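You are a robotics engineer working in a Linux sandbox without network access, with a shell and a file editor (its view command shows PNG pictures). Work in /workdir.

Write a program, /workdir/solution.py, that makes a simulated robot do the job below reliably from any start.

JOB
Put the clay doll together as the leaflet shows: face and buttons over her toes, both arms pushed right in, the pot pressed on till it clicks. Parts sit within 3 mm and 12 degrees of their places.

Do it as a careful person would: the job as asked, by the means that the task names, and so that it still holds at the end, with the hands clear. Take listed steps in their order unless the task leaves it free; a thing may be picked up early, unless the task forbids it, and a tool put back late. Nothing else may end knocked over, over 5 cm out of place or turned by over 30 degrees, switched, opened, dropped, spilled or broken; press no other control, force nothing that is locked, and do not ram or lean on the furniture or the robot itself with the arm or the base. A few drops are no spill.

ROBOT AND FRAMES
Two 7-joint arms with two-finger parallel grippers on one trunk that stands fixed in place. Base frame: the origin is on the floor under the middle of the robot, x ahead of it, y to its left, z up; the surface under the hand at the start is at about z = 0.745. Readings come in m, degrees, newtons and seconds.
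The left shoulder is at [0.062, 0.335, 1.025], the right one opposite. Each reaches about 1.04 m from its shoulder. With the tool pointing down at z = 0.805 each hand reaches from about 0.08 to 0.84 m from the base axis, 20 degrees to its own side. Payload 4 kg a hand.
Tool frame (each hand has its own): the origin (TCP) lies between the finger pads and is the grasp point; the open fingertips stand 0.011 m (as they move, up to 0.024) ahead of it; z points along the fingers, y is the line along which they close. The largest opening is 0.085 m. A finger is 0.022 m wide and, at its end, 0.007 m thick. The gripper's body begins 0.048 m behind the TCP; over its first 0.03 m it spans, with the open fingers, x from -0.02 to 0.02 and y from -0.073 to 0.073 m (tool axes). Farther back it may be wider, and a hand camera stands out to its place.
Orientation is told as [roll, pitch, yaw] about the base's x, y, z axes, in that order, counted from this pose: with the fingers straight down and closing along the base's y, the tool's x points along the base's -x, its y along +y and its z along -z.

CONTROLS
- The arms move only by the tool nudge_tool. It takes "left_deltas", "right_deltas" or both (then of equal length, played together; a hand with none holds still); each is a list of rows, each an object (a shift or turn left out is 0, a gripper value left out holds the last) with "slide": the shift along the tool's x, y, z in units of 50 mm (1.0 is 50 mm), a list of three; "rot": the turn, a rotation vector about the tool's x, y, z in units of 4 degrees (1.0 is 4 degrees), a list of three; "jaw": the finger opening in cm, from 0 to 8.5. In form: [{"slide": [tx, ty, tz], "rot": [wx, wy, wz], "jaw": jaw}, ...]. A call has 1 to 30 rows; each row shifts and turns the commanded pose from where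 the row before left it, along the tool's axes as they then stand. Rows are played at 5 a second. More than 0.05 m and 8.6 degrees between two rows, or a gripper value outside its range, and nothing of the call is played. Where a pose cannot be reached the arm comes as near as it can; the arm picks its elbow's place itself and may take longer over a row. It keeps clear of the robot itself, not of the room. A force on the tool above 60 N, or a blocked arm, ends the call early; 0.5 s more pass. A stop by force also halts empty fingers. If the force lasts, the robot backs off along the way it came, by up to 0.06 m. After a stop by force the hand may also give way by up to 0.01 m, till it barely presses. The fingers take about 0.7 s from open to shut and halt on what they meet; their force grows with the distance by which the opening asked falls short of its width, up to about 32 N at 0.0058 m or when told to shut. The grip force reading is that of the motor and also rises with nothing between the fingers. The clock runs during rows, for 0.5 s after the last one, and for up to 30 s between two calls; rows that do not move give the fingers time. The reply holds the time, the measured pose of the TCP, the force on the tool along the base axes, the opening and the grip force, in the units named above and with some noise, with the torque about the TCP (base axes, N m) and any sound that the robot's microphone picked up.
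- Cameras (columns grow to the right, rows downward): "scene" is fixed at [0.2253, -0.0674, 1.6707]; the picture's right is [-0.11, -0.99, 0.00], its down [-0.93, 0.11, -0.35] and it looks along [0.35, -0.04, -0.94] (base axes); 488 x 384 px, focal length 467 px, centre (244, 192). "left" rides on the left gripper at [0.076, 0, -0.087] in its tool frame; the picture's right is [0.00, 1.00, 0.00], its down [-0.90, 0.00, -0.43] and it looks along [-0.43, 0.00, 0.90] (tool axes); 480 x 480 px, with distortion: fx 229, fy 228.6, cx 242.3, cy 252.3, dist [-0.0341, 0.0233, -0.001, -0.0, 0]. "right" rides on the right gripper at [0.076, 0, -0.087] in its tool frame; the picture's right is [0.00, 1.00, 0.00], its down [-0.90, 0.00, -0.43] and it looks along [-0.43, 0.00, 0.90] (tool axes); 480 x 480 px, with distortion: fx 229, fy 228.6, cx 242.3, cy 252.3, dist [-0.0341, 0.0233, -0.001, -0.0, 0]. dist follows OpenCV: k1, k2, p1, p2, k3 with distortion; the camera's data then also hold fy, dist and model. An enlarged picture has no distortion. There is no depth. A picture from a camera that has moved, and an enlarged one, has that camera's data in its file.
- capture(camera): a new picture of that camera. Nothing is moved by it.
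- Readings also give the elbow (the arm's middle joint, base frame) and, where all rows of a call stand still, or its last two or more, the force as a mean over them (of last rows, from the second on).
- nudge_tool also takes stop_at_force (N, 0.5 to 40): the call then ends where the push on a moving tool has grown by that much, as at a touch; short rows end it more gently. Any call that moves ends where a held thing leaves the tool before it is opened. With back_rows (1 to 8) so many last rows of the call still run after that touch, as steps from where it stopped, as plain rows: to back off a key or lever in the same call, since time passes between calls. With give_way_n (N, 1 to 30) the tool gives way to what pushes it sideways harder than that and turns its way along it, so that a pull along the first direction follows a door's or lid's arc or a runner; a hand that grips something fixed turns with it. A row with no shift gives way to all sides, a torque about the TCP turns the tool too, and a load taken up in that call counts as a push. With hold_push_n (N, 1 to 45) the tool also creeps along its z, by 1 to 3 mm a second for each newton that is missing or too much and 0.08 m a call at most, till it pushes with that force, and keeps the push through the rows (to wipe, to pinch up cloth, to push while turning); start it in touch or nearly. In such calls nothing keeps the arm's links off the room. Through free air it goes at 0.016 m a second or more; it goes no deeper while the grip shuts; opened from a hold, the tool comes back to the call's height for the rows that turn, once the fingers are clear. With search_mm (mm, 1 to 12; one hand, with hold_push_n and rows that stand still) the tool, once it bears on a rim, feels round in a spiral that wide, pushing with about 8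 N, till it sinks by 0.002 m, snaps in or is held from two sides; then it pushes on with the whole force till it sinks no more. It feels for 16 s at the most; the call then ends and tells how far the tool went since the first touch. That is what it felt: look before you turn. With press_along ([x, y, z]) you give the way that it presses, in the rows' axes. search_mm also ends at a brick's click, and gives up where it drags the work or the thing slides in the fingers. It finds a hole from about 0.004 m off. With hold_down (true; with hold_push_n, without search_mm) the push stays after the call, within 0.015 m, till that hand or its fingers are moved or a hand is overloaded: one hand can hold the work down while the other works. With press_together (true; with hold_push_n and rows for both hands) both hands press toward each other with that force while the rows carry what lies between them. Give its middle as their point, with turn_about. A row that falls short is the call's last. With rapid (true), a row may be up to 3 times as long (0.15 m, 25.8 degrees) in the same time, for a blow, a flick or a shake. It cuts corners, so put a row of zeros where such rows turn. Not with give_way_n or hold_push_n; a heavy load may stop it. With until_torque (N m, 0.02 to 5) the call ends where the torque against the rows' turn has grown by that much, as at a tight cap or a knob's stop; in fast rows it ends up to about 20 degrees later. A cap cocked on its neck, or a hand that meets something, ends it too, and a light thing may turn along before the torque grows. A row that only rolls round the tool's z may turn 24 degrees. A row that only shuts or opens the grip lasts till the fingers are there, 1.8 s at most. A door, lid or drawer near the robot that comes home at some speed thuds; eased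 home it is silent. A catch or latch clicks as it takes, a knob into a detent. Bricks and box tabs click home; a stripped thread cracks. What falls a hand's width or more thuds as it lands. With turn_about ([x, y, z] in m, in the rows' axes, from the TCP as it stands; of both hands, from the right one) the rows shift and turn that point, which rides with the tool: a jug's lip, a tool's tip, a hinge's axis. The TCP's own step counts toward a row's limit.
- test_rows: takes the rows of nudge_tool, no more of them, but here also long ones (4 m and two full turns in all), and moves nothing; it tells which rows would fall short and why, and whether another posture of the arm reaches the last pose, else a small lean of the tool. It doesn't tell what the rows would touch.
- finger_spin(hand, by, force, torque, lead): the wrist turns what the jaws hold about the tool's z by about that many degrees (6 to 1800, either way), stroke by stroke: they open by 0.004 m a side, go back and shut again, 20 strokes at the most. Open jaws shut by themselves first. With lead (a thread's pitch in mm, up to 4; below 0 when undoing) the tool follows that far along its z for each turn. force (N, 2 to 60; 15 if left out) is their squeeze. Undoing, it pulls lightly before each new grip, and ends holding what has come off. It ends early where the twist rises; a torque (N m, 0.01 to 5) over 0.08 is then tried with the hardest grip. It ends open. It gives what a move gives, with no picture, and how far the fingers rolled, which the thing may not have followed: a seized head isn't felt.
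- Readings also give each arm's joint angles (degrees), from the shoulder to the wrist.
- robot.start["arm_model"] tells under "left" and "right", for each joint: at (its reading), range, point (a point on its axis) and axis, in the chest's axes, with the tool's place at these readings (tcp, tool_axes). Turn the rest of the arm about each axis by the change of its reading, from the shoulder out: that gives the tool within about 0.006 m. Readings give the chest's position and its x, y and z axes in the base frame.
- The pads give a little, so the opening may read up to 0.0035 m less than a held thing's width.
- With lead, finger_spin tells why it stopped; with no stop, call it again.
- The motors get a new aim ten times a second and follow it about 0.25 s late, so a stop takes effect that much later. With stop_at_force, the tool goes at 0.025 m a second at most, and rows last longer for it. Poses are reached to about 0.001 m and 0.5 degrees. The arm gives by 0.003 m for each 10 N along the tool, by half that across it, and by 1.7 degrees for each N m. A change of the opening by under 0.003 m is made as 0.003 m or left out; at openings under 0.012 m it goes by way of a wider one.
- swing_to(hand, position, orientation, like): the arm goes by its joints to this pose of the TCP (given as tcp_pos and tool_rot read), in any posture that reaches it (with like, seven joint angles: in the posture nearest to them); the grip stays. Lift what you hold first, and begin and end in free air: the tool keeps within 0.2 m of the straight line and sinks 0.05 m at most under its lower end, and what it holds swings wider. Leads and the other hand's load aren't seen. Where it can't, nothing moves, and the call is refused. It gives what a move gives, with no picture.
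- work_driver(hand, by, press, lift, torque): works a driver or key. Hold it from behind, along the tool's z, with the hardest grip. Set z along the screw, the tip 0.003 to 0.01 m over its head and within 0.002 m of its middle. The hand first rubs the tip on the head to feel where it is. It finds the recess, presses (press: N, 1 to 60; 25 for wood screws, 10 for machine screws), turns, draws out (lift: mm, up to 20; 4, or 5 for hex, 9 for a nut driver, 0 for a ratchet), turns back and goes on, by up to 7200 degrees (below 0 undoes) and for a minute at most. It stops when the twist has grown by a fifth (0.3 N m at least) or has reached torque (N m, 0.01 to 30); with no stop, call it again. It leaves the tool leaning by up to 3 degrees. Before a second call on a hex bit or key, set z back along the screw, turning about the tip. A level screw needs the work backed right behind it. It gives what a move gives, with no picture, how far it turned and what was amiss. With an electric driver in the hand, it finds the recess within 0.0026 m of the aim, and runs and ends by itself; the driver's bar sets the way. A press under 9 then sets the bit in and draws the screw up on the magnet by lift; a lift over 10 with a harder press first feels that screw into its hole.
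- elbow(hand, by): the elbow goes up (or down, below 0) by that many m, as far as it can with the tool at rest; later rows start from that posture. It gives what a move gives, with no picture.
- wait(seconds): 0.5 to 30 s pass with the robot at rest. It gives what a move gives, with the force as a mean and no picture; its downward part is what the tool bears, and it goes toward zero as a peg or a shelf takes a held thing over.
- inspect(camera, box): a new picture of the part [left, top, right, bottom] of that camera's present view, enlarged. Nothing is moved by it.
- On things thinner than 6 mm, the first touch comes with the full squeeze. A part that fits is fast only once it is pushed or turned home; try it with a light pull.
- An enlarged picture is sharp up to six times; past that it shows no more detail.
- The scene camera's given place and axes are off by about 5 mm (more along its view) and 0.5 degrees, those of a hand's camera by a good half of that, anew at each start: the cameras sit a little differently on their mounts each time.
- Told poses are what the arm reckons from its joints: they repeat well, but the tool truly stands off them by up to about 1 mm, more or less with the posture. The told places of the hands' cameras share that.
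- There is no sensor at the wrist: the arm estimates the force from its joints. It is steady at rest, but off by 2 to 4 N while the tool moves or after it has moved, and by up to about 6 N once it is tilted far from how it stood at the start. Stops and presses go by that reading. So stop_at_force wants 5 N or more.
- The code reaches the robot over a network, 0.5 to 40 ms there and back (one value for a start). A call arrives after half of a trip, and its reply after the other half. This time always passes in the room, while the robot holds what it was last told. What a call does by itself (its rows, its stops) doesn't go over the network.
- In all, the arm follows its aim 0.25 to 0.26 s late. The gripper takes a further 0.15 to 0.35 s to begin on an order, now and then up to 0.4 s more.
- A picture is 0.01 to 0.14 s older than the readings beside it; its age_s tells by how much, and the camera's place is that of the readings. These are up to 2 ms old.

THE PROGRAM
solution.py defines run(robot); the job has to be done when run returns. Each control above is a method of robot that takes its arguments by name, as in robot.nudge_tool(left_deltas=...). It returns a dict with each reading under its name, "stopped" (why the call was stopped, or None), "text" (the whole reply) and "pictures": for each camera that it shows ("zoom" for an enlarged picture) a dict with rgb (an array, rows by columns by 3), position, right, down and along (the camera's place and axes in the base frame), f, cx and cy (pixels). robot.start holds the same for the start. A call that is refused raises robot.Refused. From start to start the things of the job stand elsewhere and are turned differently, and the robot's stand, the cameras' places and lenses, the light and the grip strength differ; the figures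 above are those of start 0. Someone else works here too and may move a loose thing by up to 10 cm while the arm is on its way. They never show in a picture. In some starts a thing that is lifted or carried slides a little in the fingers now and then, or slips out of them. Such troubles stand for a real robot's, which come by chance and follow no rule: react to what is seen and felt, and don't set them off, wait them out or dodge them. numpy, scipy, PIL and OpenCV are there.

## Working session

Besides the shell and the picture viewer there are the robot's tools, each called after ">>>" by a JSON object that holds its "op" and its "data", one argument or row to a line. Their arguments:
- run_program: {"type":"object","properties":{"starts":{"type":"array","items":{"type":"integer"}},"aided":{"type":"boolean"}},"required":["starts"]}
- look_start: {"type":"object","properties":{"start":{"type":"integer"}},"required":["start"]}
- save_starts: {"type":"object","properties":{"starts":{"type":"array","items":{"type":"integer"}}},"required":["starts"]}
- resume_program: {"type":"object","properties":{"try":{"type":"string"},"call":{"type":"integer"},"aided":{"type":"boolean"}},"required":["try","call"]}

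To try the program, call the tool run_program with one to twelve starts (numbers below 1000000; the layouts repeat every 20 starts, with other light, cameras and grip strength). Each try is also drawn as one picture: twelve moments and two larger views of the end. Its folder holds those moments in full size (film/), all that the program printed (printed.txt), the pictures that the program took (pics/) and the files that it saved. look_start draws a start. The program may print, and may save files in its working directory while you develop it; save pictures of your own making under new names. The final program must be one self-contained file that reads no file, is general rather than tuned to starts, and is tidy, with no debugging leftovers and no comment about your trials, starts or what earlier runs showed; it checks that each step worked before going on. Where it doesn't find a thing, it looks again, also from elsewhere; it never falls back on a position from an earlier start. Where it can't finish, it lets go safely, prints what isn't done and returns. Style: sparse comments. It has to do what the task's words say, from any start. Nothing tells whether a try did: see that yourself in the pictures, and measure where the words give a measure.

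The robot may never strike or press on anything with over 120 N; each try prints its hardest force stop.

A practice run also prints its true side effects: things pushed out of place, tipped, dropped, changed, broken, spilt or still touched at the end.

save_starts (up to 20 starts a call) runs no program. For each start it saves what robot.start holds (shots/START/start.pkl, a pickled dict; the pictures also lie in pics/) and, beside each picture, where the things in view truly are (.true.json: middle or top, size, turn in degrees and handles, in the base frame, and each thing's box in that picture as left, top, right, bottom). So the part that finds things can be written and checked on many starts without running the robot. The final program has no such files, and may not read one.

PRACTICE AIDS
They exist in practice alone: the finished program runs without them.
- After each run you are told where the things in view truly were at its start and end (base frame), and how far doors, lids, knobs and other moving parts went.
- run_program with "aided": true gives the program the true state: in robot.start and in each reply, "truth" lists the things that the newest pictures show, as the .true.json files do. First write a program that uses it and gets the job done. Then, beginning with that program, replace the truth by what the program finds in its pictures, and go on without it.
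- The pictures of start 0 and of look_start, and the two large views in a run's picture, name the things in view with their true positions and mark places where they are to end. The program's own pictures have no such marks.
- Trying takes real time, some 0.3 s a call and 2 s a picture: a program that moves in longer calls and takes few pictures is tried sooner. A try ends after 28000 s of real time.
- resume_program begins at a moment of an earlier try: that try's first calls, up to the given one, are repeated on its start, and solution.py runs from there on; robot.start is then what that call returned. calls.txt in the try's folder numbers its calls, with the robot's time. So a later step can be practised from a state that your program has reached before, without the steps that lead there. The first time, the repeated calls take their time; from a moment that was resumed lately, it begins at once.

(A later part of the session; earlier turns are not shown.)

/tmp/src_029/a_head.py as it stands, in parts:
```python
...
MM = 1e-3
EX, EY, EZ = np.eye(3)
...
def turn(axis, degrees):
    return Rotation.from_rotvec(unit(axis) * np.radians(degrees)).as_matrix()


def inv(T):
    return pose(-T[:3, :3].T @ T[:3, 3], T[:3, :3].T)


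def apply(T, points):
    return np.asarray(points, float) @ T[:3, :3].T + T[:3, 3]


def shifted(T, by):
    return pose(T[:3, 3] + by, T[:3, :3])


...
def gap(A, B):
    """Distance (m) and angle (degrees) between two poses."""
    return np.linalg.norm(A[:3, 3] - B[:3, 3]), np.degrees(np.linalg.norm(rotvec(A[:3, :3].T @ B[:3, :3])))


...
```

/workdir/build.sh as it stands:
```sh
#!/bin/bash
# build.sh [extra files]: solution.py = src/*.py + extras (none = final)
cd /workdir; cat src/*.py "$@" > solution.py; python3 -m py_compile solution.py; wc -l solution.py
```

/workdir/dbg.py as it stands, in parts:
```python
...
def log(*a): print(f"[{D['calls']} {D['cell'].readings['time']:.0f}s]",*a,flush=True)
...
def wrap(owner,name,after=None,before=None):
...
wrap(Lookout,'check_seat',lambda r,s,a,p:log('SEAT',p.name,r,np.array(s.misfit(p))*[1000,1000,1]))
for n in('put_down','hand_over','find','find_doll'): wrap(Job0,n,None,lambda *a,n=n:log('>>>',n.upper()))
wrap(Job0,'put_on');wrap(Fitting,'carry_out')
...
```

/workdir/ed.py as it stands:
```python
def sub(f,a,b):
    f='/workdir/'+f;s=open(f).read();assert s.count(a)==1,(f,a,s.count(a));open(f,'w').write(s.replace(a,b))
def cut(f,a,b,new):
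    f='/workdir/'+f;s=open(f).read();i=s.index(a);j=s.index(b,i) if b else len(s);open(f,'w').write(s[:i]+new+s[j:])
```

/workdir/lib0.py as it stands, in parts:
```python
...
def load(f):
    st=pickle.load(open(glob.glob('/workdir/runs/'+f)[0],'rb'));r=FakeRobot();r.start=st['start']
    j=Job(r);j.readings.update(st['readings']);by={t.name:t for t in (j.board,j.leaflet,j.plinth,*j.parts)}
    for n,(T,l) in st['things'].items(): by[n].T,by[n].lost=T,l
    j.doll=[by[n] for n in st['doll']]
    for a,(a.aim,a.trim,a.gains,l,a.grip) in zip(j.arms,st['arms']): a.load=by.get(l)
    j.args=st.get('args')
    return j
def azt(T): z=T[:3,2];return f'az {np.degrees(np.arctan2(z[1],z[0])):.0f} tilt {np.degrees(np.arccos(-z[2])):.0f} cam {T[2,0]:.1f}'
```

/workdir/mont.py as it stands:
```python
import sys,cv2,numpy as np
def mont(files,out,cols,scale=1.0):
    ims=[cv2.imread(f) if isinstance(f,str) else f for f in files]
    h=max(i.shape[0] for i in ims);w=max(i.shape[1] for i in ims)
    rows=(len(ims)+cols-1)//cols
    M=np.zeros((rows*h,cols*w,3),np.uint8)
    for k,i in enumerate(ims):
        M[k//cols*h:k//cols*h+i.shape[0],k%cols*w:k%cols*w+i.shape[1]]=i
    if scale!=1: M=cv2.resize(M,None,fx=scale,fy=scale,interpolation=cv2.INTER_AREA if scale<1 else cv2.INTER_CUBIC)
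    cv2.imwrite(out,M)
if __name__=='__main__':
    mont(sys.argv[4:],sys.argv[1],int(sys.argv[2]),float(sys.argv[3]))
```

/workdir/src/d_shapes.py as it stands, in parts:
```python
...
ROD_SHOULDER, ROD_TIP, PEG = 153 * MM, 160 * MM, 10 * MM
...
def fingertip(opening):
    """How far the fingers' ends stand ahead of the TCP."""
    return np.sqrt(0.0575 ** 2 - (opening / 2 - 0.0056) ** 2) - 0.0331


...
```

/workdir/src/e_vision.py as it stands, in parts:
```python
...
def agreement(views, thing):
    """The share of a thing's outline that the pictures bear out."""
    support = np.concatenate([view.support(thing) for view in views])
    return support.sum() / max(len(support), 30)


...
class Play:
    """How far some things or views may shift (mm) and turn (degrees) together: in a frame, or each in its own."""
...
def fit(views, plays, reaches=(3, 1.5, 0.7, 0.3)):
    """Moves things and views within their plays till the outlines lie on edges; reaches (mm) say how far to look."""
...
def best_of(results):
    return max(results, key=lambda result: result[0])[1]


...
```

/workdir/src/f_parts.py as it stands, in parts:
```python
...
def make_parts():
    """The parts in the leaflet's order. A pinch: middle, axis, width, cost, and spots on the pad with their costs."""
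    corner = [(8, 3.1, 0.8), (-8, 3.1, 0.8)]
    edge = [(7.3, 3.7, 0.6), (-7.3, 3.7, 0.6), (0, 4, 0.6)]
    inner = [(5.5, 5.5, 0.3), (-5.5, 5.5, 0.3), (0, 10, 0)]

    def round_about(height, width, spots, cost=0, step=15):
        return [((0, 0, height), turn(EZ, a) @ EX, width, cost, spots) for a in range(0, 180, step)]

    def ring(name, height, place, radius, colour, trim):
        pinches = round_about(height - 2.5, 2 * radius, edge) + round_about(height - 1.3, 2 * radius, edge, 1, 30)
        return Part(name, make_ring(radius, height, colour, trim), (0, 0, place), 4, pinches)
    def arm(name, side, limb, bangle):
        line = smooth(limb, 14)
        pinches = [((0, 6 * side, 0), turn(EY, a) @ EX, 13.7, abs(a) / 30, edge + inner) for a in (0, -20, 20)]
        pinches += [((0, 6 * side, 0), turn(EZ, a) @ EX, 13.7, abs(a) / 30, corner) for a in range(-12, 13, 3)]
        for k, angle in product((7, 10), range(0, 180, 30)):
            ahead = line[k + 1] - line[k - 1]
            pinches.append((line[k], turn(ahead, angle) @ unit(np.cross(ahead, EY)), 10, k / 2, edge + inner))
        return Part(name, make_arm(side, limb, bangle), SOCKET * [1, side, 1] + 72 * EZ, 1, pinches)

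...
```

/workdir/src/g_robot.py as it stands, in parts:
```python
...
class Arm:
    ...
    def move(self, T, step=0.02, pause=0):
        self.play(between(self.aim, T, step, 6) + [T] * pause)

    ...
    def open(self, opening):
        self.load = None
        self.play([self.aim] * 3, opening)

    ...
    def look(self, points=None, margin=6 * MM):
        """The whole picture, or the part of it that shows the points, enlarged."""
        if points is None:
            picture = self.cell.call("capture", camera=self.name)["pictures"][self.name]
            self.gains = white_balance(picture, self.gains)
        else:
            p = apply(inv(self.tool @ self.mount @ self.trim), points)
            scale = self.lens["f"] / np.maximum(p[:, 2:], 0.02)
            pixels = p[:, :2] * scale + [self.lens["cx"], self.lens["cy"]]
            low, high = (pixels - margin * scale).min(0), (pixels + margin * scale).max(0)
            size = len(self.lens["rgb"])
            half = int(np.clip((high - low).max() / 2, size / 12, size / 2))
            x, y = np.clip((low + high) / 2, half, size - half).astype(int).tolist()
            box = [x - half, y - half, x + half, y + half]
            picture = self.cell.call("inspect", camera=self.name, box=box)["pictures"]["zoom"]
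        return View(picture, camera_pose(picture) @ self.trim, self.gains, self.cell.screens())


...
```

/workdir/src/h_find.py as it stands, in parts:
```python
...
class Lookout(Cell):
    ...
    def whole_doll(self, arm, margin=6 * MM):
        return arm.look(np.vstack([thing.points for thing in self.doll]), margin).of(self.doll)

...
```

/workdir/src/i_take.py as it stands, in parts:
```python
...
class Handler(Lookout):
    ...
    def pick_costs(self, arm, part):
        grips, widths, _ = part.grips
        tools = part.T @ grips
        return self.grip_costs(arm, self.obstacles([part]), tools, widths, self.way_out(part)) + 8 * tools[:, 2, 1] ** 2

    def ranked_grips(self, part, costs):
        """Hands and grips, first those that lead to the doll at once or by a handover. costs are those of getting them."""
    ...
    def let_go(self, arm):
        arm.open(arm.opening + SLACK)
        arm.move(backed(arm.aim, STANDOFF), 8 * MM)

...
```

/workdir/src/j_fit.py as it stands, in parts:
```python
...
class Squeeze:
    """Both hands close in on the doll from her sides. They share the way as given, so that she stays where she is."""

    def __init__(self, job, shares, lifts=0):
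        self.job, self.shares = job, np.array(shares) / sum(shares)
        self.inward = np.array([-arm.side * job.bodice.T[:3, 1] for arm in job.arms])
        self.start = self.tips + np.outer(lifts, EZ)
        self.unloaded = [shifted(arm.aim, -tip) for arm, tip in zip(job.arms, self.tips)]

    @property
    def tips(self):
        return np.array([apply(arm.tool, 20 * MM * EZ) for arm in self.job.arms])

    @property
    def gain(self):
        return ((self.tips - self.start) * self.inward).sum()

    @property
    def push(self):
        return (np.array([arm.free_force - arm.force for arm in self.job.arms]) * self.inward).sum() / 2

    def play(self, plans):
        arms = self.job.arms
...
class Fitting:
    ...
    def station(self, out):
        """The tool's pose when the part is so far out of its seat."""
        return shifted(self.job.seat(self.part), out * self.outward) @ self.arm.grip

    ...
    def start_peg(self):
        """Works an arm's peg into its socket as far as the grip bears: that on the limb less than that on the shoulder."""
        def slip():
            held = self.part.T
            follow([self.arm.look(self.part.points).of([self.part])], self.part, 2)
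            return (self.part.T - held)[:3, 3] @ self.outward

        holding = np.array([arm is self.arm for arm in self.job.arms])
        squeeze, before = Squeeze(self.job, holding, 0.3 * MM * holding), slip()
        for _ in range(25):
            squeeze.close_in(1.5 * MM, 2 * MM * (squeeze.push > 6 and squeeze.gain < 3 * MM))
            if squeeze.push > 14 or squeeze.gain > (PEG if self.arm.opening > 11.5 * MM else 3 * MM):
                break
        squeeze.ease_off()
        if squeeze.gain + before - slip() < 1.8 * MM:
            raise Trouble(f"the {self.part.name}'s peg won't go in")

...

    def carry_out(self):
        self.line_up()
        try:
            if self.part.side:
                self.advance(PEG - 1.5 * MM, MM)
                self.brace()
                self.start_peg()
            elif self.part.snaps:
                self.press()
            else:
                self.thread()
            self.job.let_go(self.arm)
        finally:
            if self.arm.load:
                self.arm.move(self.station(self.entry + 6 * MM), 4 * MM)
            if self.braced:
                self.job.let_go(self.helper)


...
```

>>> {"op": "run_program", "data": {
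  "starts": [34,10,32,24,26,35,27],
  "aided": true
}}

```text
start 34: the program ran to its end; ended at 1121 s after 690 calls; force stops 0; side effects: dl plinth tipped; picture: runs/032_start34/film.png
truly, at the start (base frame, m): doll skirt middle [0.678, 0.19, 0.788], turned -90.0 degrees; doll belt middle [0.573, 0.27, 0.767], turned -90.0 degrees; doll bodice middle [0.678, 0.27, 0.779], turned -90.0 degrees; doll necklace middle [0.573, 0.19, 0.766], turned -90.0 degrees; doll head middle [0.63, -0.039, 0.772], turned 161.0 degrees; head pad middle [0.573, -0.14, 0.766], turned -90.0 degrees; raised arm middle [0.678, -0.114, 0.83], turned -90.0 degrees; lowered arm middle [0.67, -0.153, 0.789], turned -90.0 degrees; doll pot middle [0.747, 0.022, 0.767], turned 97.0 degrees; doll plinth middle [0.628, 0.065, 0.835], turned -90.0 degrees; doll board middle [0.628, 0.065, 0.778], turned -90.0 degrees
truly, at the end (base frame, m): raised arm middle [0.624, 0.102, 0.761], turned 171.0 degrees; lowered arm middle [0.67, -0.153, 0.789], turned -90.0 degrees; doll plinth middle [0.481, 0.449, 0.773], turned 1.0 degrees; doll board middle [0.628, 0.065, 0.778], turned -90.0 degrees
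the raised arm's peg won't go in. | the doll isn't where it was. | the doll isn't where it was. | the doll isn't where it was. | the doll isn't where it was. | the doll isn't where it was. | there is no place to look from. | there is no way to pass the raised arm on. | the doll isn't where it was. | Not done: raised arm, lowered arm (the doll isn't where it was). 1820s cpu 173s 363MB

start 10: the program ran to its end; ended at 1112 s after 763 calls; force stops 0; side effects: none; picture: runs/032_start10/film.png
truly, at the start (base frame, m): doll skirt middle [0.678, 0.09, 0.788], turned -90.0 degrees; doll belt middle [0.573, 0.17, 0.767], turned -90.0 degrees; doll bodice middle [0.678, 0.17, 0.779], turned -90.0 degrees; doll necklace middle [0.573, 0.09, 0.766], turned -90.0 degrees; doll head middle [0.723, -0.033, 0.772], turned 175.0 degrees; head pad middle [0.573, -0.24, 0.766], turned -90.0 degrees; raised arm middle [0.678, -0.214, 0.83], turned -90.0 degrees; lowered arm middle [0.67, -0.253, 0.789], turned -90.0 degrees; doll pot middle [0.767, -0.185, 0.76], turned 93.0 degrees; doll plinth middle [0.628, -0.035, 0.835], turned -90.0 degrees; doll board middle [0.628, -0.035, 0.778], turned -90.0 degrees
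truly, at the end (base frame, m): doll skirt middle [0.63, -0.035, 0.794], turned -90.0 degrees; doll belt middle [0.631, -0.035, 0.823], turned -88.0 degrees; doll bodice middle [0.631, -0.035, 0.843], turned -88.0 degrees; doll necklace middle [0.63, -0.035, 0.862], turned -88.0 degrees; doll head middle [0.635, -0.035, 0.883], turned -88.0 degrees; head pad middle [0.63, -0.035, 0.903], turned -88.0 degrees; raised arm middle [0.631, -0.011, 0.876], turned -90.0 degrees; lowered arm middle [0.624, -0.058, 0.835], turned -85.0 degrees; doll pot middle [0.631, -0.035, 0.92], turned 173.0 degrees; doll plinth middle [0.631, -0.035, 0.835], turned -88.0 degrees; doll board middle [0.629, -0.035, 0.778], turned -90.0 degrees; orange t-shirt middle [0.771, 0.405, 0.777], its own corners (two of the hem, then the upper outer ends) [[0.692, 0.4, 0.746], [0.764, 0.408, 0.746], [0.82, 0.306, 0.746], [0.716, 0.482, 0.746]], the middle of its top edge [0.855, 0.382, 0.75], 20% lying open
The doll is together. 1566s cpu 146s 348MB

start 32: the program ran to its end; ended at 1094 s after 760 calls; force stops 0; side effects: none; picture: runs/032_start32/film.png
truly, at the start (base frame, m): doll skirt middle [0.628, 0.04, 0.788], turned -90.0 degrees; doll belt middle [0.523, 0.12, 0.767], turned -90.0 degrees; doll bodice middle [0.628, 0.12, 0.779], turned -90.0 degrees; doll necklace middle [0.523, 0.04, 0.766], turned -90.0 degrees; doll head middle [0.666, -0.023, 0.772], turned 99.0 degrees; head pad middle [0.523, -0.29, 0.766], turned -90.0 degrees; raised arm middle [0.628, -0.264, 0.83], turned -90.0 degrees; lowered arm middle [0.62, -0.303, 0.789], turned -90.0 degrees; doll pot middle [0.629, -0.218, 0.767], turned 105.0 degrees; doll plinth middle [0.578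, -0.085, 0.835], turned -90.0 degrees; doll board middle [0.578, -0.085, 0.778], turned -90.0 degrees; doll leaflet middle [0.854, -0.143, 0.878], turned -88.0 degrees
truly, at the end (base frame, m): doll skirt middle [0.577, -0.084, 0.794], turned -91.0 degrees; doll belt middle [0.577, -0.084, 0.823], turned -91.0 degrees; doll bodice middle [0.577, -0.084, 0.843], turned -90.0 degrees; doll necklace middle [0.577, -0.084, 0.862], turned -90.0 degrees; doll head middle [0.582, -0.084, 0.883], turned -90.0 degrees; head pad middle [0.577, -0.085, 0.903], turned -90.0 degrees; raised arm middle [0.579, -0.061, 0.876], turned -92.0 degrees; lowered arm middle [0.569, -0.106, 0.834], turned -93.0 degrees; doll pot middle [0.577, -0.085, 0.92], turned -82.0 degrees; doll plinth middle [0.577, -0.085, 0.835], turned -90.0 degrees; doll board middle [0.578, -0.085, 0.778], turned -90.0 degrees; orange t-shirt middle [0.721, 0.355, 0.777], its own corners (two of the hem, then the upper outer ends) [[0.642, 0.35, 0.746], [0.714, 0.358, 0.746], [0.77, 0.256, 0.746], [0.666, 0.432, 0.746]], the middle of its top edge [0.805, 0.332, 0.75], 20% lying open
The doll is together. 1542s cpu 132s 348MB

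start 24: the program ran to its end; ended at 1111 s after 759 calls; force stops 0; side effects: none; picture: runs/032_start24/film.png
truly, at the start (base frame, m): doll skirt middle [0.578, 0.09, 0.788], turned -90.0 degrees; doll belt middle [0.473, 0.17, 0.767], turned -90.0 degrees; doll bodice middle [0.578, 0.17, 0.779], turned -90.0 degrees; doll necklace middle [0.473, 0.09, 0.766], turned -90.0 degrees; doll head middle [0.635, -0.11, 0.772], turned 95.0 degrees; head pad middle [0.473, -0.24, 0.766], turned -90.0 degrees; raised arm middle [0.578, -0.214, 0.83], turned -90.0 degrees; lowered arm middle [0.57, -0.253, 0.789], turned -90.0 degrees; doll pot middle [0.514, -0.132, 0.767], turned -101.0 degrees; doll plinth middle [0.528, -0.035, 0.835], turned -90.0 degrees; orange t-shirt middle [0.671, 0.405, 0.777], its own corners (two of the hem, then the upper outer ends) [[0.592, 0.4, 0.746], [0.664, 0.408, 0.746], [0.72, 0.306, 0.746], [0.616, 0.482, 0.746]], the middle of its top edge [0.755, 0.382, 0.75], 20% lying open; doll board middle [0.528, -0.035, 0.778], turned -90.0 degrees; doll leaflet middle [0.801, 0.032, 0.878], turned -95.0 degrees
truly, at the end (base frame, m): doll skirt middle [0.528, -0.036, 0.794], turned -91.0 degrees; doll belt middle [0.528, -0.036, 0.823], turned -91.0 degrees; doll bodice middle [0.528, -0.036, 0.843], turned -91.0 degrees; doll necklace middle [0.528, -0.036, 0.862], turned -91.0 degrees; doll head middle [0.533, -0.036, 0.883], turned -91.0 degrees; head pad middle [0.528, -0.036, 0.903], turned -90.0 degrees; raised arm middle [0.53, -0.013, 0.876], turned -94.0 degrees; lowered arm middle [0.521, -0.059, 0.835], turned -87.0 degrees; doll pot middle [0.529, -0.036, 0.92], turned -113.0 degrees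; orange t-shirt middle [0.671, 0.405, 0.777], its own corners (two of the hem, then the upper outer ends) [[0.592, 0.4, 0.746], [0.664, 0.408, 0.746], [0.72, 0.306, 0.746], [0.616, 0.482, 0.746]], the middle of its top edge [0.755, 0.382, 0.75], 20% lying open; doll plinth middle [0.529, -0.036, 0.835], turned -90.0 degrees; doll board middle [0.528, -0.035, 0.778], turned -90.0 degrees
The doll is together. 1650s cpu 142s 355MB

start 26: the program ran to its end; ended at 1094 s after 731 calls; force stops 0; side effects: none; picture: runs/032_start26/film.png
truly, at the start (base frame, m): doll skirt middle [0.578, 0.04, 0.788], turned -90.0 degrees; doll belt middle [0.473, 0.12, 0.767], turned -90.0 degrees; doll bodice middle [0.578, 0.12, 0.779], turned -90.0 degrees; doll necklace middle [0.473, 0.04, 0.766], turned -90.0 degrees; doll head middle [0.639, -0.145, 0.772], turned 9.0 degrees; head pad middle [0.473, -0.29, 0.766], turned -90.0 degrees; raised arm middle [0.578, -0.264, 0.83], turned -90.0 degrees; lowered arm middle [0.57, -0.303, 0.789], turned -90.0 degrees; doll pot middle [0.479, -0.181, 0.767], turned 6.0 degrees; doll plinth middle [0.528, -0.085, 0.835], turned -90.0 degrees; doll board middle [0.528, -0.085, 0.778], turned -90.0 degrees; orange t-shirt middle [0.671, 0.355, 0.777], its own corners (two of the hem, then the upper outer ends) [[0.592, 0.35, 0.746], [0.664, 0.358, 0.746], [0.72, 0.256, 0.746], [0.616, 0.432, 0.746]], the middle of its top edge [0.755, 0.332, 0.75], 20% lying open; doll leaflet middle [0.802, -0.137, 0.878], turned -96.0 degrees
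truly, at the end (base frame, m): doll skirt middle [0.53, -0.084, 0.794], turned -90.0 degrees; doll belt middle [0.53, -0.084, 0.823], turned -90.0 degrees; doll bodice middle [0.53, -0.084, 0.843], turned -91.0 degrees; doll necklace middle [0.53, -0.084, 0.862], turned -91.0 degrees; doll head middle [0.535, -0.084, 0.883], turned -91.0 degrees; head pad middle [0.53, -0.084, 0.903], turned -90.0 degrees; raised arm middle [0.531, -0.061, 0.876], turned -93.0 degrees; lowered arm middle [0.522, -0.107, 0.835], turned -88.0 degrees; doll pot middle [0.53, -0.085, 0.92], turned 0.0 degrees; doll plinth middle [0.53, -0.085, 0.835], turned -91.0 degrees; doll board middle [0.528, -0.085, 0.778], turned -90.0 degrees; orange t-shirt middle [0.671, 0.355, 0.777], its own corners (two of the hem, then the upper outer ends) [[0.592, 0.35, 0.746], [0.664, 0.358, 0.746], [0.72, 0.256, 0.746], [0.616, 0.432, 0.746]], the middle of its top edge [0.755, 0.332, 0.75], 20% lying open; doll leaflet middle [0.802, -0.137, 0.878], turned -96.0 degrees
The doll is together. 1563s cpu 144s 349MB

start 35: the program ran to its end; ended at 1077 s after 739 calls; force stops 0; side effects: none; picture: runs/032_start35/film.png
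truly, at the start (base frame, m): doll skirt middle [0.578, 0.14, 0.788], turned -90.0 degrees; doll belt middle [0.473, 0.22, 0.767], turned -90.0 degrees; doll bodice middle [0.578, 0.22, 0.779], turned -90.0 degrees; doll necklace middle [0.473, 0.14, 0.766], turned -90.0 degrees; doll head middle [0.435, -0.1, 0.772], turned -55.0 degrees; head pad middle [0.473, -0.19, 0.766], turned -90.0 degrees; raised arm middle [0.578, -0.164, 0.83], turned -90.0 degrees; lowered arm middle [0.57, -0.203, 0.789], turned -90.0 degrees; doll pot middle [0.536, -0.107, 0.767], turned -34.0 degrees; doll plinth middle [0.528, 0.015, 0.835], turned -90.0 degrees; doll board middle [0.528, 0.015, 0.778], turned -90.0 degrees; doll leaflet middle [0.803, 0.069, 0.878], turned -94.0 degrees; orange t-shirt middle [0.671, 0.455, 0.777], its own corners (two of the hem, then the upper outer ends) [[0.592, 0.45, 0.746], [0.664, 0.458, 0.746], [0.72, 0.356, 0.746], [0.616, 0.532, 0.746]], the middle of its top edge [0.755, 0.432, 0.75], 20% lying open
truly, at the end (base frame, m): doll skirt middle [0.529, 0.016, 0.794], turned -90.0 degrees; doll belt middle [0.53, 0.016, 0.823], turned -90.0 degrees; doll bodice middle [0.529, 0.016, 0.843], turned -91.0 degrees; doll necklace middle [0.529, 0.016, 0.862], turned -91.0 degrees; doll head middle [0.534, 0.016, 0.883], turned -91.0 degrees; raised arm middle [0.531, 0.039, 0.876], turned -91.0 degrees; lowered arm middle [0.521, -0.006, 0.835], turned -91.0 degrees; doll pot middle [0.529, 0.016, 0.92], turned 52.0 degrees; doll plinth middle [0.529, 0.016, 0.835], turned -91.0 degrees; orange t-shirt middle [0.671, 0.455, 0.777], its own corners (two of the hem, then the upper outer ends) [[0.592, 0.45, 0.746], [0.664, 0.458, 0.746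], [0.72, 0.356, 0.746], [0.616, 0.532, 0.746]], the middle of its top edge [0.755, 0.432, 0.75], 20% lying open; doll board middle [0.528, 0.015, 0.778], turned -90.0 degrees; doll leaflet middle [0.803, 0.069, 0.878], turned -94.0 degrees
The doll is together. 1599s cpu 149s 348MB

start 27: the program ran to its end; ended at 1208 s after 798 calls; force stops 0; side effects: none; picture: runs/032_start27/film.png
truly, at the start (base frame, m): doll skirt middle [0.528, 0.04, 0.788], turned -90.0 degrees; doll belt middle [0.423, 0.12, 0.767], turned -90.0 degrees; doll bodice middle [0.528, 0.12, 0.779], turned -90.0 degrees; doll necklace middle [0.423, 0.04, 0.766], turned -90.0 degrees; doll head middle [0.619, -0.228, 0.762], turned -156.0 degrees; head pad middle [0.423, -0.29, 0.766], turned -90.0 degrees; raised arm middle [0.528, -0.264, 0.83], turned -90.0 degrees; lowered arm middle [0.52, -0.303, 0.789], turned -90.0 degrees; doll pot middle [0.638, -0.13, 0.759], turned -94.0 degrees; doll plinth middle [0.478, -0.085, 0.835], turned -90.0 degrees; doll board middle [0.478, -0.085, 0.778], turned -90.0 degrees; orange t-shirt middle [0.621, 0.355, 0.777], its own corners (two of the hem, then the upper outer ends) [[0.542, 0.35, 0.746], [0.614, 0.358, 0.746], [0.67, 0.256, 0.746], [0.566, 0.432, 0.746]], the middle of its top edge [0.705, 0.332, 0.75], 20% lying open; doll leaflet middle [0.746, -0.087, 0.878], turned -90.0 degrees
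truly, at the end (base frame, m): doll skirt middle [0.48, -0.085, 0.794], turned -90.0 degrees; doll belt middle [0.48, -0.085, 0.823], turned -90.0 degrees; doll bodice middle [0.479, -0.085, 0.843], turned -90.0 degrees; doll necklace middle [0.48, -0.085, 0.862], turned -91.0 degrees; doll head middle [0.484, -0.085, 0.883], turned -91.0 degrees; head pad middle [0.479, -0.085, 0.903], turned -91.0 degrees; raised arm middle [0.48, -0.061, 0.876], turned -92.0 degrees; lowered arm middle [0.471, -0.107, 0.835], turned -93.0 degrees; doll pot middle [0.48, -0.085, 0.92], turned 134.0 degrees; orange t-shirt middle [0.621, 0.355, 0.777], its own corners (two of the hem, then the upper outer ends) [[0.542, 0.35, 0.746], [0.614, 0.358, 0.746], [0.67, 0.256, 0.746], [0.566, 0.432, 0.746]], the middle of its top edge [0.705, 0.332, 0.75], 20% lying open; doll plinth middle [0.48, -0.085, 0.835], turned -89.0 degrees; doll board middle [0.478, -0.085, 0.778], turned -90.0 degrees; doll leaflet middle [0.746, -0.087, 0.878], turned -90.0 degrees
The doll is together. 1667s cpu 161s 348MB
```

```bash
cd /workdir && ./sm 032; grep -n "TROUBLE\|SAVED" runs/032_start34/log.txt | cut -c1-110 | head -12; ./tb 032_start34 42 22 1 travel
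```

```text
== 032_start10 0 troubles, 0 handovers
gain 15.2 push 28.5 [0.4 -6.4 0.8] [0.9 8.8 0.] 8.2 0.0 t0 y2 [1. 24. 33.] t3 y-1 [-7. -23. -8.] t1 y3
raised arm True [0.13 0.3 1.67] lowered arm True [0.63 0.27 1.42] 
== 032_start24 0 troubles, 0 handovers
gain 14.0 push 28.0 [0.1 -3.2 -0.6] [1.8 10.7 0.4] 7.9 0.0 t0 y0 [1. 23. 33.] t1 y-3 [-7. -23. -8.] t1 y4
raised arm True [0.14 0.58 1.26] lowered arm True [0.96 0.59 5.06] 
== 032_start26 0 troubles, 0 handovers
gain 4.5 push 28.6 [0.3 -1.6 -0.2] [1.4 2.9 -0.3] 8.0 0.0 t0 y0 [2. 23. 33.] t2 y-3 [-8. -23. -9.] t2 y3
raised arm True [0.23 0.31 1.13] lowered arm True [-0.02 0.55 4.86] 
== 032_start27 0 troubles, 1 handovers
gain 9.9 push 34.8 [0.8 -7.4 -0.] [1.2 2.5 -0.2] 7.9 0.0 t0 y2 [0. 23. 33.] t1 y-3 [-8. -23. -8.] t1 y-2
raised arm True [0.08 0.32 1.26] lowered arm True [0.53 0.55 3.13] 
== 032_start32 0 troubles, 0 handovers
gain 17.5 push 30.8 [0.4 -6.2 -0.] [1. 11.3 0.5] 8.0 0.0 t0 y1 [1. 24. 33.] t3 y-2 [-8. -22. -9.] t2 y-2
raised arm True [0.14 0.85 1.57] lowered arm True [0.46 0.48 1.84] 
== 032_start34 10 troubles, 1 handovers
Trying again: the doll isn't where it was.
pad True [-0.02 0.12 0.19] pot True [-0.01 0.11 0.46] 
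== 032_start35 0 troubles, 0 handovers
gain 8.3 push 28.9 [0.4 -4.7 0.2] [1.3 3.5 -0.2] 8.2 0.0 t0 y0 [1. 24. 33.] t3 y0 [-8. -22. -9.] t1 y-1
raised arm True [0.04 0.67 2.41] lowered arm True [0.28 0.46 1.21] 
37:[76 112s] === SAVED survey
88:[149 205s] === SAVED skirt
135:[217 301s] === SAVED belt
180:[280 390s] === SAVED bodice
221:[339 477s] === SAVED necklace
263:[405 587s] === SAVED head
301:[465 674s] === SAVED pad
345:[524 775s] === SAVED pot
382:[604 908s] TROUBLE in carry_out : the raised arm's peg won't go in
389:[617 937s] TROUBLE in carry_out : the doll isn't where it was
395:[627 954s] TROUBLE in find_doll : the doll isn't where it was
401:[637 976s] TROUBLE in find_doll : the doll isn't where it was
[512 750s] out 2.2 push 5.0 miss [-0.2 0.3 -0.] 0.4 F [2.2 0.5 4.3] 
[513 751s] out 2.1 push 6.2 miss [-0.1 0.3 -0.] 0.4 F [2. 0.1 5.5] 
[514 752s] out 2.0 push 7.3 miss [0.1 0.3 -0.] 0.5 F [1.8 -0.2 6.6] 
[515 752s] ! nudge_tool {'heard': 'snap'}
[515 752s] out 1.1 push 6.7 miss [-0.2 0.2 -0.] 0.4 F [1.2 -1.6 6.] 
[516 753s] out 1.1 push 8.2 miss [-0.2 0.3 -0.] 0.4 F [1.2 -1.8 7.5] 
[517 755s] out 1.3 push -2.3 miss [-0.6 0.1 0.] 0.2 F [2.1 -0.8 -3.] 
[523 775s] present 0.88 0.92 plinth [628.2 64.17 754.05] [-0.02 0.01 0.02] d[0.21 -0.8 -0.95] yaw 0.0 tilt 0
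[524 775s] present 0.92 0.41 pot [628.12 64.17 906.33] [-0.15 0.45 -0.02] d[0.22 -0.8 -1.17] yaw 203.0 tilt 0
[524 775s] SEAT pot True [-0.01 0.11 0.46]
[524 775s] === SAVED pot
[524 775s] GRASP raised arm left az -96 tilt 42 axis [-0.99 0.1 -0.] centre in tool [25.32 0.01 0.48]
[529 804s] present 0.83 0.52 raised arm [677.8 -121.13 804.39] [-1.79 -0.07 -0.02] d[-0.23 -0.18 1.26] yaw 0.0 tilt 2
[531 806s] present 0.81 0.52 raised arm [677.93 -121.38 804.46] [-1.78 -0.07 -0.02] d[-0.1 -0.42 1.33] yaw 0.0 tilt 2
[536 812s] shut 0.0136 [-0.8 -0.5 0.4]
[547 820s] present 0.82 0.67 raised arm [676.66 -106.35 804.21] [0.03 -0.18 -0.06] d[-0.42 -0.25 1.28] yaw 2.0 tilt 1
[556 842s] present 0.79 0.96 plinth [627.72 65.4 753.67] [-0.02 0.01 0.17] d[-0.27 0.43 -1.33] yaw 0.0 tilt 0
[562 845s] present 0.75 0.64 raised arm [636.06 154.83 843.22] [0.96 5.49 5.38] d[-0.88 -0.29 -0.73] yaw 3.0 tilt 5
[562 845s] present 0.80 0.62 raised arm [635.45 154.2 843.18] [0.34 5.99 4.38] d[-1.18 -0.65 -0.86] yaw 3.0 tilt 5
[562 845s] REL [8.64 72.98 -4.81] [0.57 5.67 3.86] doll -0.0 d[-0.55 -0.68 -0.33] yaw 0.0 tilt 0
[566 852s] present 0.80 0.60 raised arm [628.14 95.19 847.87] [-0.07 -0.16 0.38] d[0.02 -0.66 -1.06] yaw -1.0 tilt 1
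[566 852s] present 0.83 0.59 raised arm [628.12 95.32 848.1] [0.08 -0.11 0.25] d[0.04 -0.6 -0.82] yaw -1.0 tilt 1
[566 852s] REL [0.42 14.02 -0.32] [0.27 -0.35 -0.25] doll -0.0 d[-0.39 -0.54 -0.11] yaw 0.0 tilt 0
[570 857s] out 13.1 push 0.5 miss [-0.2 -0. 0.2] 0.3 F [-1.3 0. 0.3] t0 rel [0. 36. 33.] H [2.9 0. -0.2] tilt 1 yaw -1 w 11.2 by 0
[571 858s] out 11.7 push 0.7 miss [0. 0. 0.] 0.3 F [-1. 0.2 0.7] t0 rel [0. 35. 33.] H [2.9 0. -0.3] tilt 1 yaw -1 w 11.2 by 0
[572 858s] out 10.3 push 0.4 miss [0.1 0. 0.1] 0.3 F [-0.9 0. 1.3] t0 rel [0. 33. 33.] H [2.8 0. -0.4] tilt 1 yaw -1 w 11.2 by 0
[573 859s] out 10.4 push 0.1 miss [0.1 0. 0.1] 0.3 F [-0.8 -0.3 1.4] t0 rel [0. 33. 33.] H [2.9 0. -0.4] tilt 1 yaw -1 w 11.2 by 0
[574 860s] out 9.2 push 1.2 miss [0.1 0. 0.3] 0.4 F [-0.8 0.8 1.5] t0 rel [0. 33. 33.] H [3. 0. -0.2] tilt 1 yaw 0 w 11.2 by -1
[575 861s] out 9.0 push 1.4 miss [-0.1 0. 0.3] 0.4 F [0. 1. 1.7] t0 rel [0. 33. 33.] H [2.8 0. -0.4] tilt 1 yaw 0 w 11.2 by -1
[576 861s] out 8.6 push 2.5 miss [0.2 0. 0.3] 0.3 F [-0.5 2.1 3.2] t0 rel [0. 33. 33.] H [2.9 -0.1 -0.3] tilt 1 yaw 0 w 11.2 by -1
[588 887s] braced 0.0234 [6.4 0.7 0.3] [-1. 0.8 2.5]
[589 887s] present 0.69 0.56 raised arm [625.17 87.6 849.95] [-12.47 2.97 -8.14] d[-1.86 -0.89 2.03] yaw -2.0 tilt 12
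[590 889s] gain 0.0 push 2.2 [0.1 -0.1 -0.3] [-0. -0.1 0.] 8.4 23.4 t0 y0 [2. 38. 30.] t12 y-2
[591 890s] gain -0.0 push 4.7 [0.2 -0.1 -0.2] [-0. -0.1 -0.1] 8.4 23.4 t0 y0 [2. 38. 30.] t12 y-2
[592 890s] gain 0.1 push 6.1 [0.5 -0.1 -0.2] [0.3 0. -0.1] 8.4 23.4 t0 y0 [2. 38. 30.] t12 y-2
[593 892s] gain -0.0 push 8.2~ [0.9 0.2 -0.2] [0.8 0.2 -0.2] 8.4 23.4 t0 y0 [2. 38. 30.] t12 y-2
[594 894s] gain -0.0 push 10.1~ [1.2 0.3 -0.4] [1. 0.3 -0.2] 8.4 23.4 t0 y-1 [2. 37. 30.] t12 y-1
[595 896s] gain 0.0 push 11.4~ [1.1 -0.1 -0.4] [0.9 -0.1 -0.3] 8.4 23.4 t0 y-1 [2. 37. 30.] t11 y-1
[596 897s] gain 0.3 push 13.2~ [1.1 0. -0.3] [0.9 0.3 -0.3] 8.4 23.4 t0 y-1 [2. 36. 30.] t11 y-1
[597 899s] gain 0.6 push 15.7~ [1.2 -0.3 -0.] [1. 0.4 -0.3] 8.4 23.4 t0 y-1 [2. 36. 30.] t11 y-1
[601 901s] present 0.88 0.62 raised arm [628.68 86.96 848.81] [-11.23 2.09 -3.06] d[-0.79 -0.84 1.16] yaw -2.0 tilt 12
[602 904s] l move 4 [629.7 121. 864.1] off [-1.1 -8.16 0.74] 0.6 F [0.9 -9.7 2.9] w 0.008
[604 908s] TROUBLE in carry_out : the raised arm's peg won't go in
[613 926s] present 0.68 0.62 raised arm [453.88 247.67 1015.08] [9.22 6.13 20.1] d[-0.92 -0.72 0.62] yaw 22.0 tilt 10
[617 937s] ABSENT 0.03 0.00 plinth [628.58 57.85 751.57] [-0.03 0. 1.99] d[166.58 -176.11 -159.43] yaw 24.0 tilt 29
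[617 937s] TROUBLE in carry_out : the doll isn't where it was
[619 946s] >>> FIND_DOLL
[627 954s] ABSENT 0.22 0.07 plinth [805.29 194.11 755.33] [-0.03 -0.01 -12.94] d[343.29 -39.85 -155.67] yaw 24.0 tilt 28
[627 954s] TROUBLE in find_doll : the doll isn't where it was
[629 967s] >>> FIND_DOLL
[637 976s] ABSENT 0.14 0.02 plinth [816.69 206.87 755.82] [-0.02 -0.01 -19.57] d[354.69 -27.09 -155.18] yaw 24.0 tilt 28
[637 976s] TROUBLE in find_doll : the doll isn't where it was
[639 990s] >>> FIND_DOLL
[647 1001s] ABSENT 0.08 0.03 plinth [786.26 200.26 753.23] [-0.03 -0.01 -13.09] d[332.26 -43.7 -156.77] yaw -13.0 tilt 58
[647 1001s] TROUBLE in find_doll : the doll isn't where it was
[649 1018s] >>> FIND_DOLL
[656 1032s] ! nudge_tool {'heard': 'thud'}
[659 1032s] ABSENT 0.06 0.00 plinth [937.4 206.52 753.03] [-0.02 -0.01 -29.88] d[456.4 -242.45 60.03] yaw 91.0 tilt 99
[659 1032s] TROUBLE in find_doll : the doll isn't where it was
[663 1053s] >>> FIND_DOLL
[666 1053s] TROUBLE in take_view : there is no place to look from
[668 1056s] present 0.81 0.74 raised arm [455.84 248.06 1016.08] [9.76 3.52 21.28] d[-0.09 -0.98 0.74] yaw 21.0 tilt 10
[668 1056s] >>> HAND_OVER
[668 1056s] >>> PUT_DOWN
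[672 1073s] TROUBLE in hand_over : there is no way to pass the raised arm on
```

```bash
cd /workdir && sed -n '600,612p' runs/032_start34/calls.txt | cut -c1-160; ./py mont.py /tmp/a.png 4 0.8 runs/032_start34/d0589* runs/032_start34/d0601* runs/032_start34/d0613* runs/032_start34/d0617*
```

```text
600 901.0 s nudge_tool
601 901.0 s inspect
602 903.8 s nudge_tool
603 906.3 s nudge_tool
604 907.8 s nudge_tool
605 909.0 s nudge_tool
606 909.9 s nudge_tool
607 916.4 s nudge_tool
608 917.3 s nudge_tool
609 918.8 s nudge_tool
610 920.9 s swing_to
611 924.6 s nudge_tool
612 925.5 s nudge_tool
```

View /tmp/a.png

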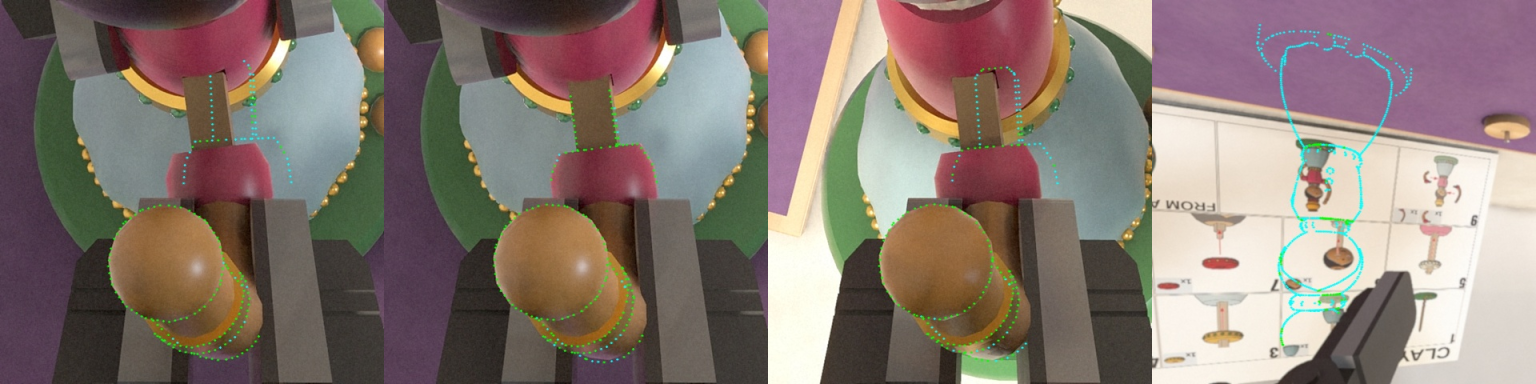

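```bash
cd /workdir && python3 - <<'EOF'
from ed import *
sub('src/f_parts.py','''    corner = [(8, 3.1, 0.8), (-8, 3.1, 0.8)]
''','')
sub('src/f_parts.py','''        pinches += [((0, 6 * side, 0), turn(EZ, a) @ EX, 13.7, abs(a) / 30, corner) for a in range(-12, 13, 3)]
        for k, angle in product((7, 10), range(0, 180, 30)):''','''        for k, angle in product((3, 7, 10), range(0, 180, 30)):''')
sub('src/j_fit.py','''    def carry_out(self):''','''    def back_out(self):
        """Takes the part off again. If the doll comes along with it, it is left on her."""
        job, arm, inside, camera = self.job, self.arm, self.arm.aim, self.arm.camera
        arm.move(shifted(inside, 12 * MM * self.outward), 3 * MM, pause=2)
        view, results = job.whole_doll(arm), []
        for view.T in (arm.camera, camera):
            fit([view], [Play([view], 2, 0)], (4, 2, 1, 0.5))
            results.append((sum(agreement([view], thing) for thing in job.doll), gap(view.T, camera)[0]))
        if best_of(results) > 5 * MM:
            arm.move(self.station(self.entry + 6 * MM), 4 * MM)
        else:
            arm.move(inside, 3 * MM)
            job.let_go(arm)
            self.part.lost = True

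    def carry_out(self):''')
sub('src/j_fit.py','''            if self.arm.load:
                self.arm.move(self.station(self.entry + 6 * MM), 4 * MM)
''','''            if self.arm.load:
                self.back_out()
''')
sub('src/g_robot.py','''    @property
    def joints(self):''','''    @property
    def camera(self):
        return self.tool @ self.mount @ self.trim

    @property
    def joints(self):''')
sub('src/g_robot.py','inv(self.tool @ self.mount @ self.trim)','inv(self.camera)')
EOF
cat > t.py <<'EOF'
exec(open('lib0.py').read())
for d in sorted(glob.glob('runs/03[02]_start*')):
    m=re.search(r"\[(\d+) \d+s\] === SAVED pot",open(d+'/log.txt').read())
    if not m: continue
    j=load(d[5:]+f'/state_{m[1]}.pkl');p=j.parts[7]
    ch=j.ranked_grips(p,{a:j.pick_costs(a,p) for a in j.arms})
    print(d[5:],*[f"| {a.name[0]} {azt(p.T@g)} end {(apply(g,fingertip(w)*EZ)*1000).round(1)[1:]}" for a,g,w in ch[:3]],flush=True)
EOF
timeout 550 ./py t.py
```

```text
030_start16 | l az -86 tilt 34 cam 0.6 end [17.1  3.5] | l az -105 tilt 52 cam 0.7 end [14.1  3.6] | l az -108 tilt 59 cam 0.8 end [13.1  3.7]
030_start17 | l az -86 tilt 34 cam 0.6 end [17.1  3.5] | l az -86 tilt 34 cam 0.6 end [19.6  4.1] | l az -86 tilt 34 cam 0.6 end [13.2  7.7]
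030_start20 | l az -87 tilt 34 cam 0.6 end [17.1  3.5] | l az -87 tilt 34 cam 0.6 end [19.6  4.1] | l az -87 tilt 34 cam 0.6 end [13.2  7.7]
030_start25 | l az -79 tilt 35 cam 0.5 end [16.3  3.6] | l az -57 tilt 34 cam 0.6 end [19.9 20.2] | l az -57 tilt 34 cam 0.6 end [22.  20.8]
030_start29 | l az -85 tilt 26 cam 0.4 end [18.1  3.8] | l az -86 tilt 34 cam 0.6 end [17.1  3.5] | l az -85 tilt 26 cam 0.4 end [20.5  4.7]
030_start31 | l az -86 tilt 34 cam 0.6 end [17.1  3.5] | l az -85 tilt 26 cam 0.4 end [18.1  3.8] | l az -86 tilt 34 cam 0.6 end [19.6  4.1]
030_start33 | l az -86 tilt 34 cam 0.6 end [17.1  3.5] | l az -85 tilt 26 cam 0.4 end [18.1  3.8] | l az -85 tilt 26 cam 0.4 end [20.5  4.7]
030_start38 | l az -86 tilt 34 cam 0.6 end [17.1  3.5] | l az -86 tilt 34 cam 0.6 end [19.6  4.1] | l az -85 tilt 26 cam 0.4 end [18.1  3.8]
032_start10 | l az -86 tilt 34 cam 0.6 end [17.1  3.5] | l az -86 tilt 34 cam 0.6 end [19.6  4.1] | l az -86 tilt 34 cam 0.6 end [13.2  7.7]
032_start24 | l az -86 tilt 34 cam 0.6 end [17.1  3.5] | l az -85 tilt 26 cam 0.4 end [18.1  3.8] | l az -86 tilt 34 cam 0.6 end [19.6  4.1]
032_start26 | l az -86 tilt 34 cam 0.6 end [17.1  3.5] | l az -86 tilt 34 cam 0.6 end [19.6  4.1] | l az -86 tilt 34 cam 0.6 end [13.2  7.7]
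032_start27 | l az -86 tilt 34 cam 0.6 end [17.1  3.5] | l az -86 tilt 34 cam 0.6 end [19.6  4.1] | l az -85 tilt 26 cam 0.4 end [18.1  3.8]
032_start32 | l az -86 tilt 34 cam 0.6 end [17.1  3.5] | l az -86 tilt 34 cam 0.6 end [19.6  4.1] | l az -86 tilt 34 cam 0.6 end [13.2  7.7]
032_start34 | l az -85 tilt 26 cam 0.4 end [18.1  3.8] | l az -86 tilt 34 cam 0.6 end [17.1  3.5] | l az -85 tilt 26 cam 0.4 end [20.5  4.7]
032_start35 | l az -85 tilt 26 cam 0.4 end [18.1  3.8] | l az -86 tilt 34 cam 0.6 end [17.1  3.5] | l az -85 tilt 26 cam 0.4 end [20.5  4.7]
```

```bash
cd /workdir && python3 - <<'EOF'
from ed import *
sub('src/j_fit.py','(PEG if self.arm.opening > 11.5 * MM else 3 * MM)','(PEG if self.arm.opening > 11.5 * MM else PEG / 2)')
sub('dbg.py',"for n in('put_down','hand_over','find','find_doll')","wrap(Fitting,'back_out',lambda r,f:log('BACKED OUT',bool(f.arm.load)))\nfor n in('put_down','hand_over','find','find_doll')")
EOF
./build.sh dbg.py
```

```text
2118 solution.py
```

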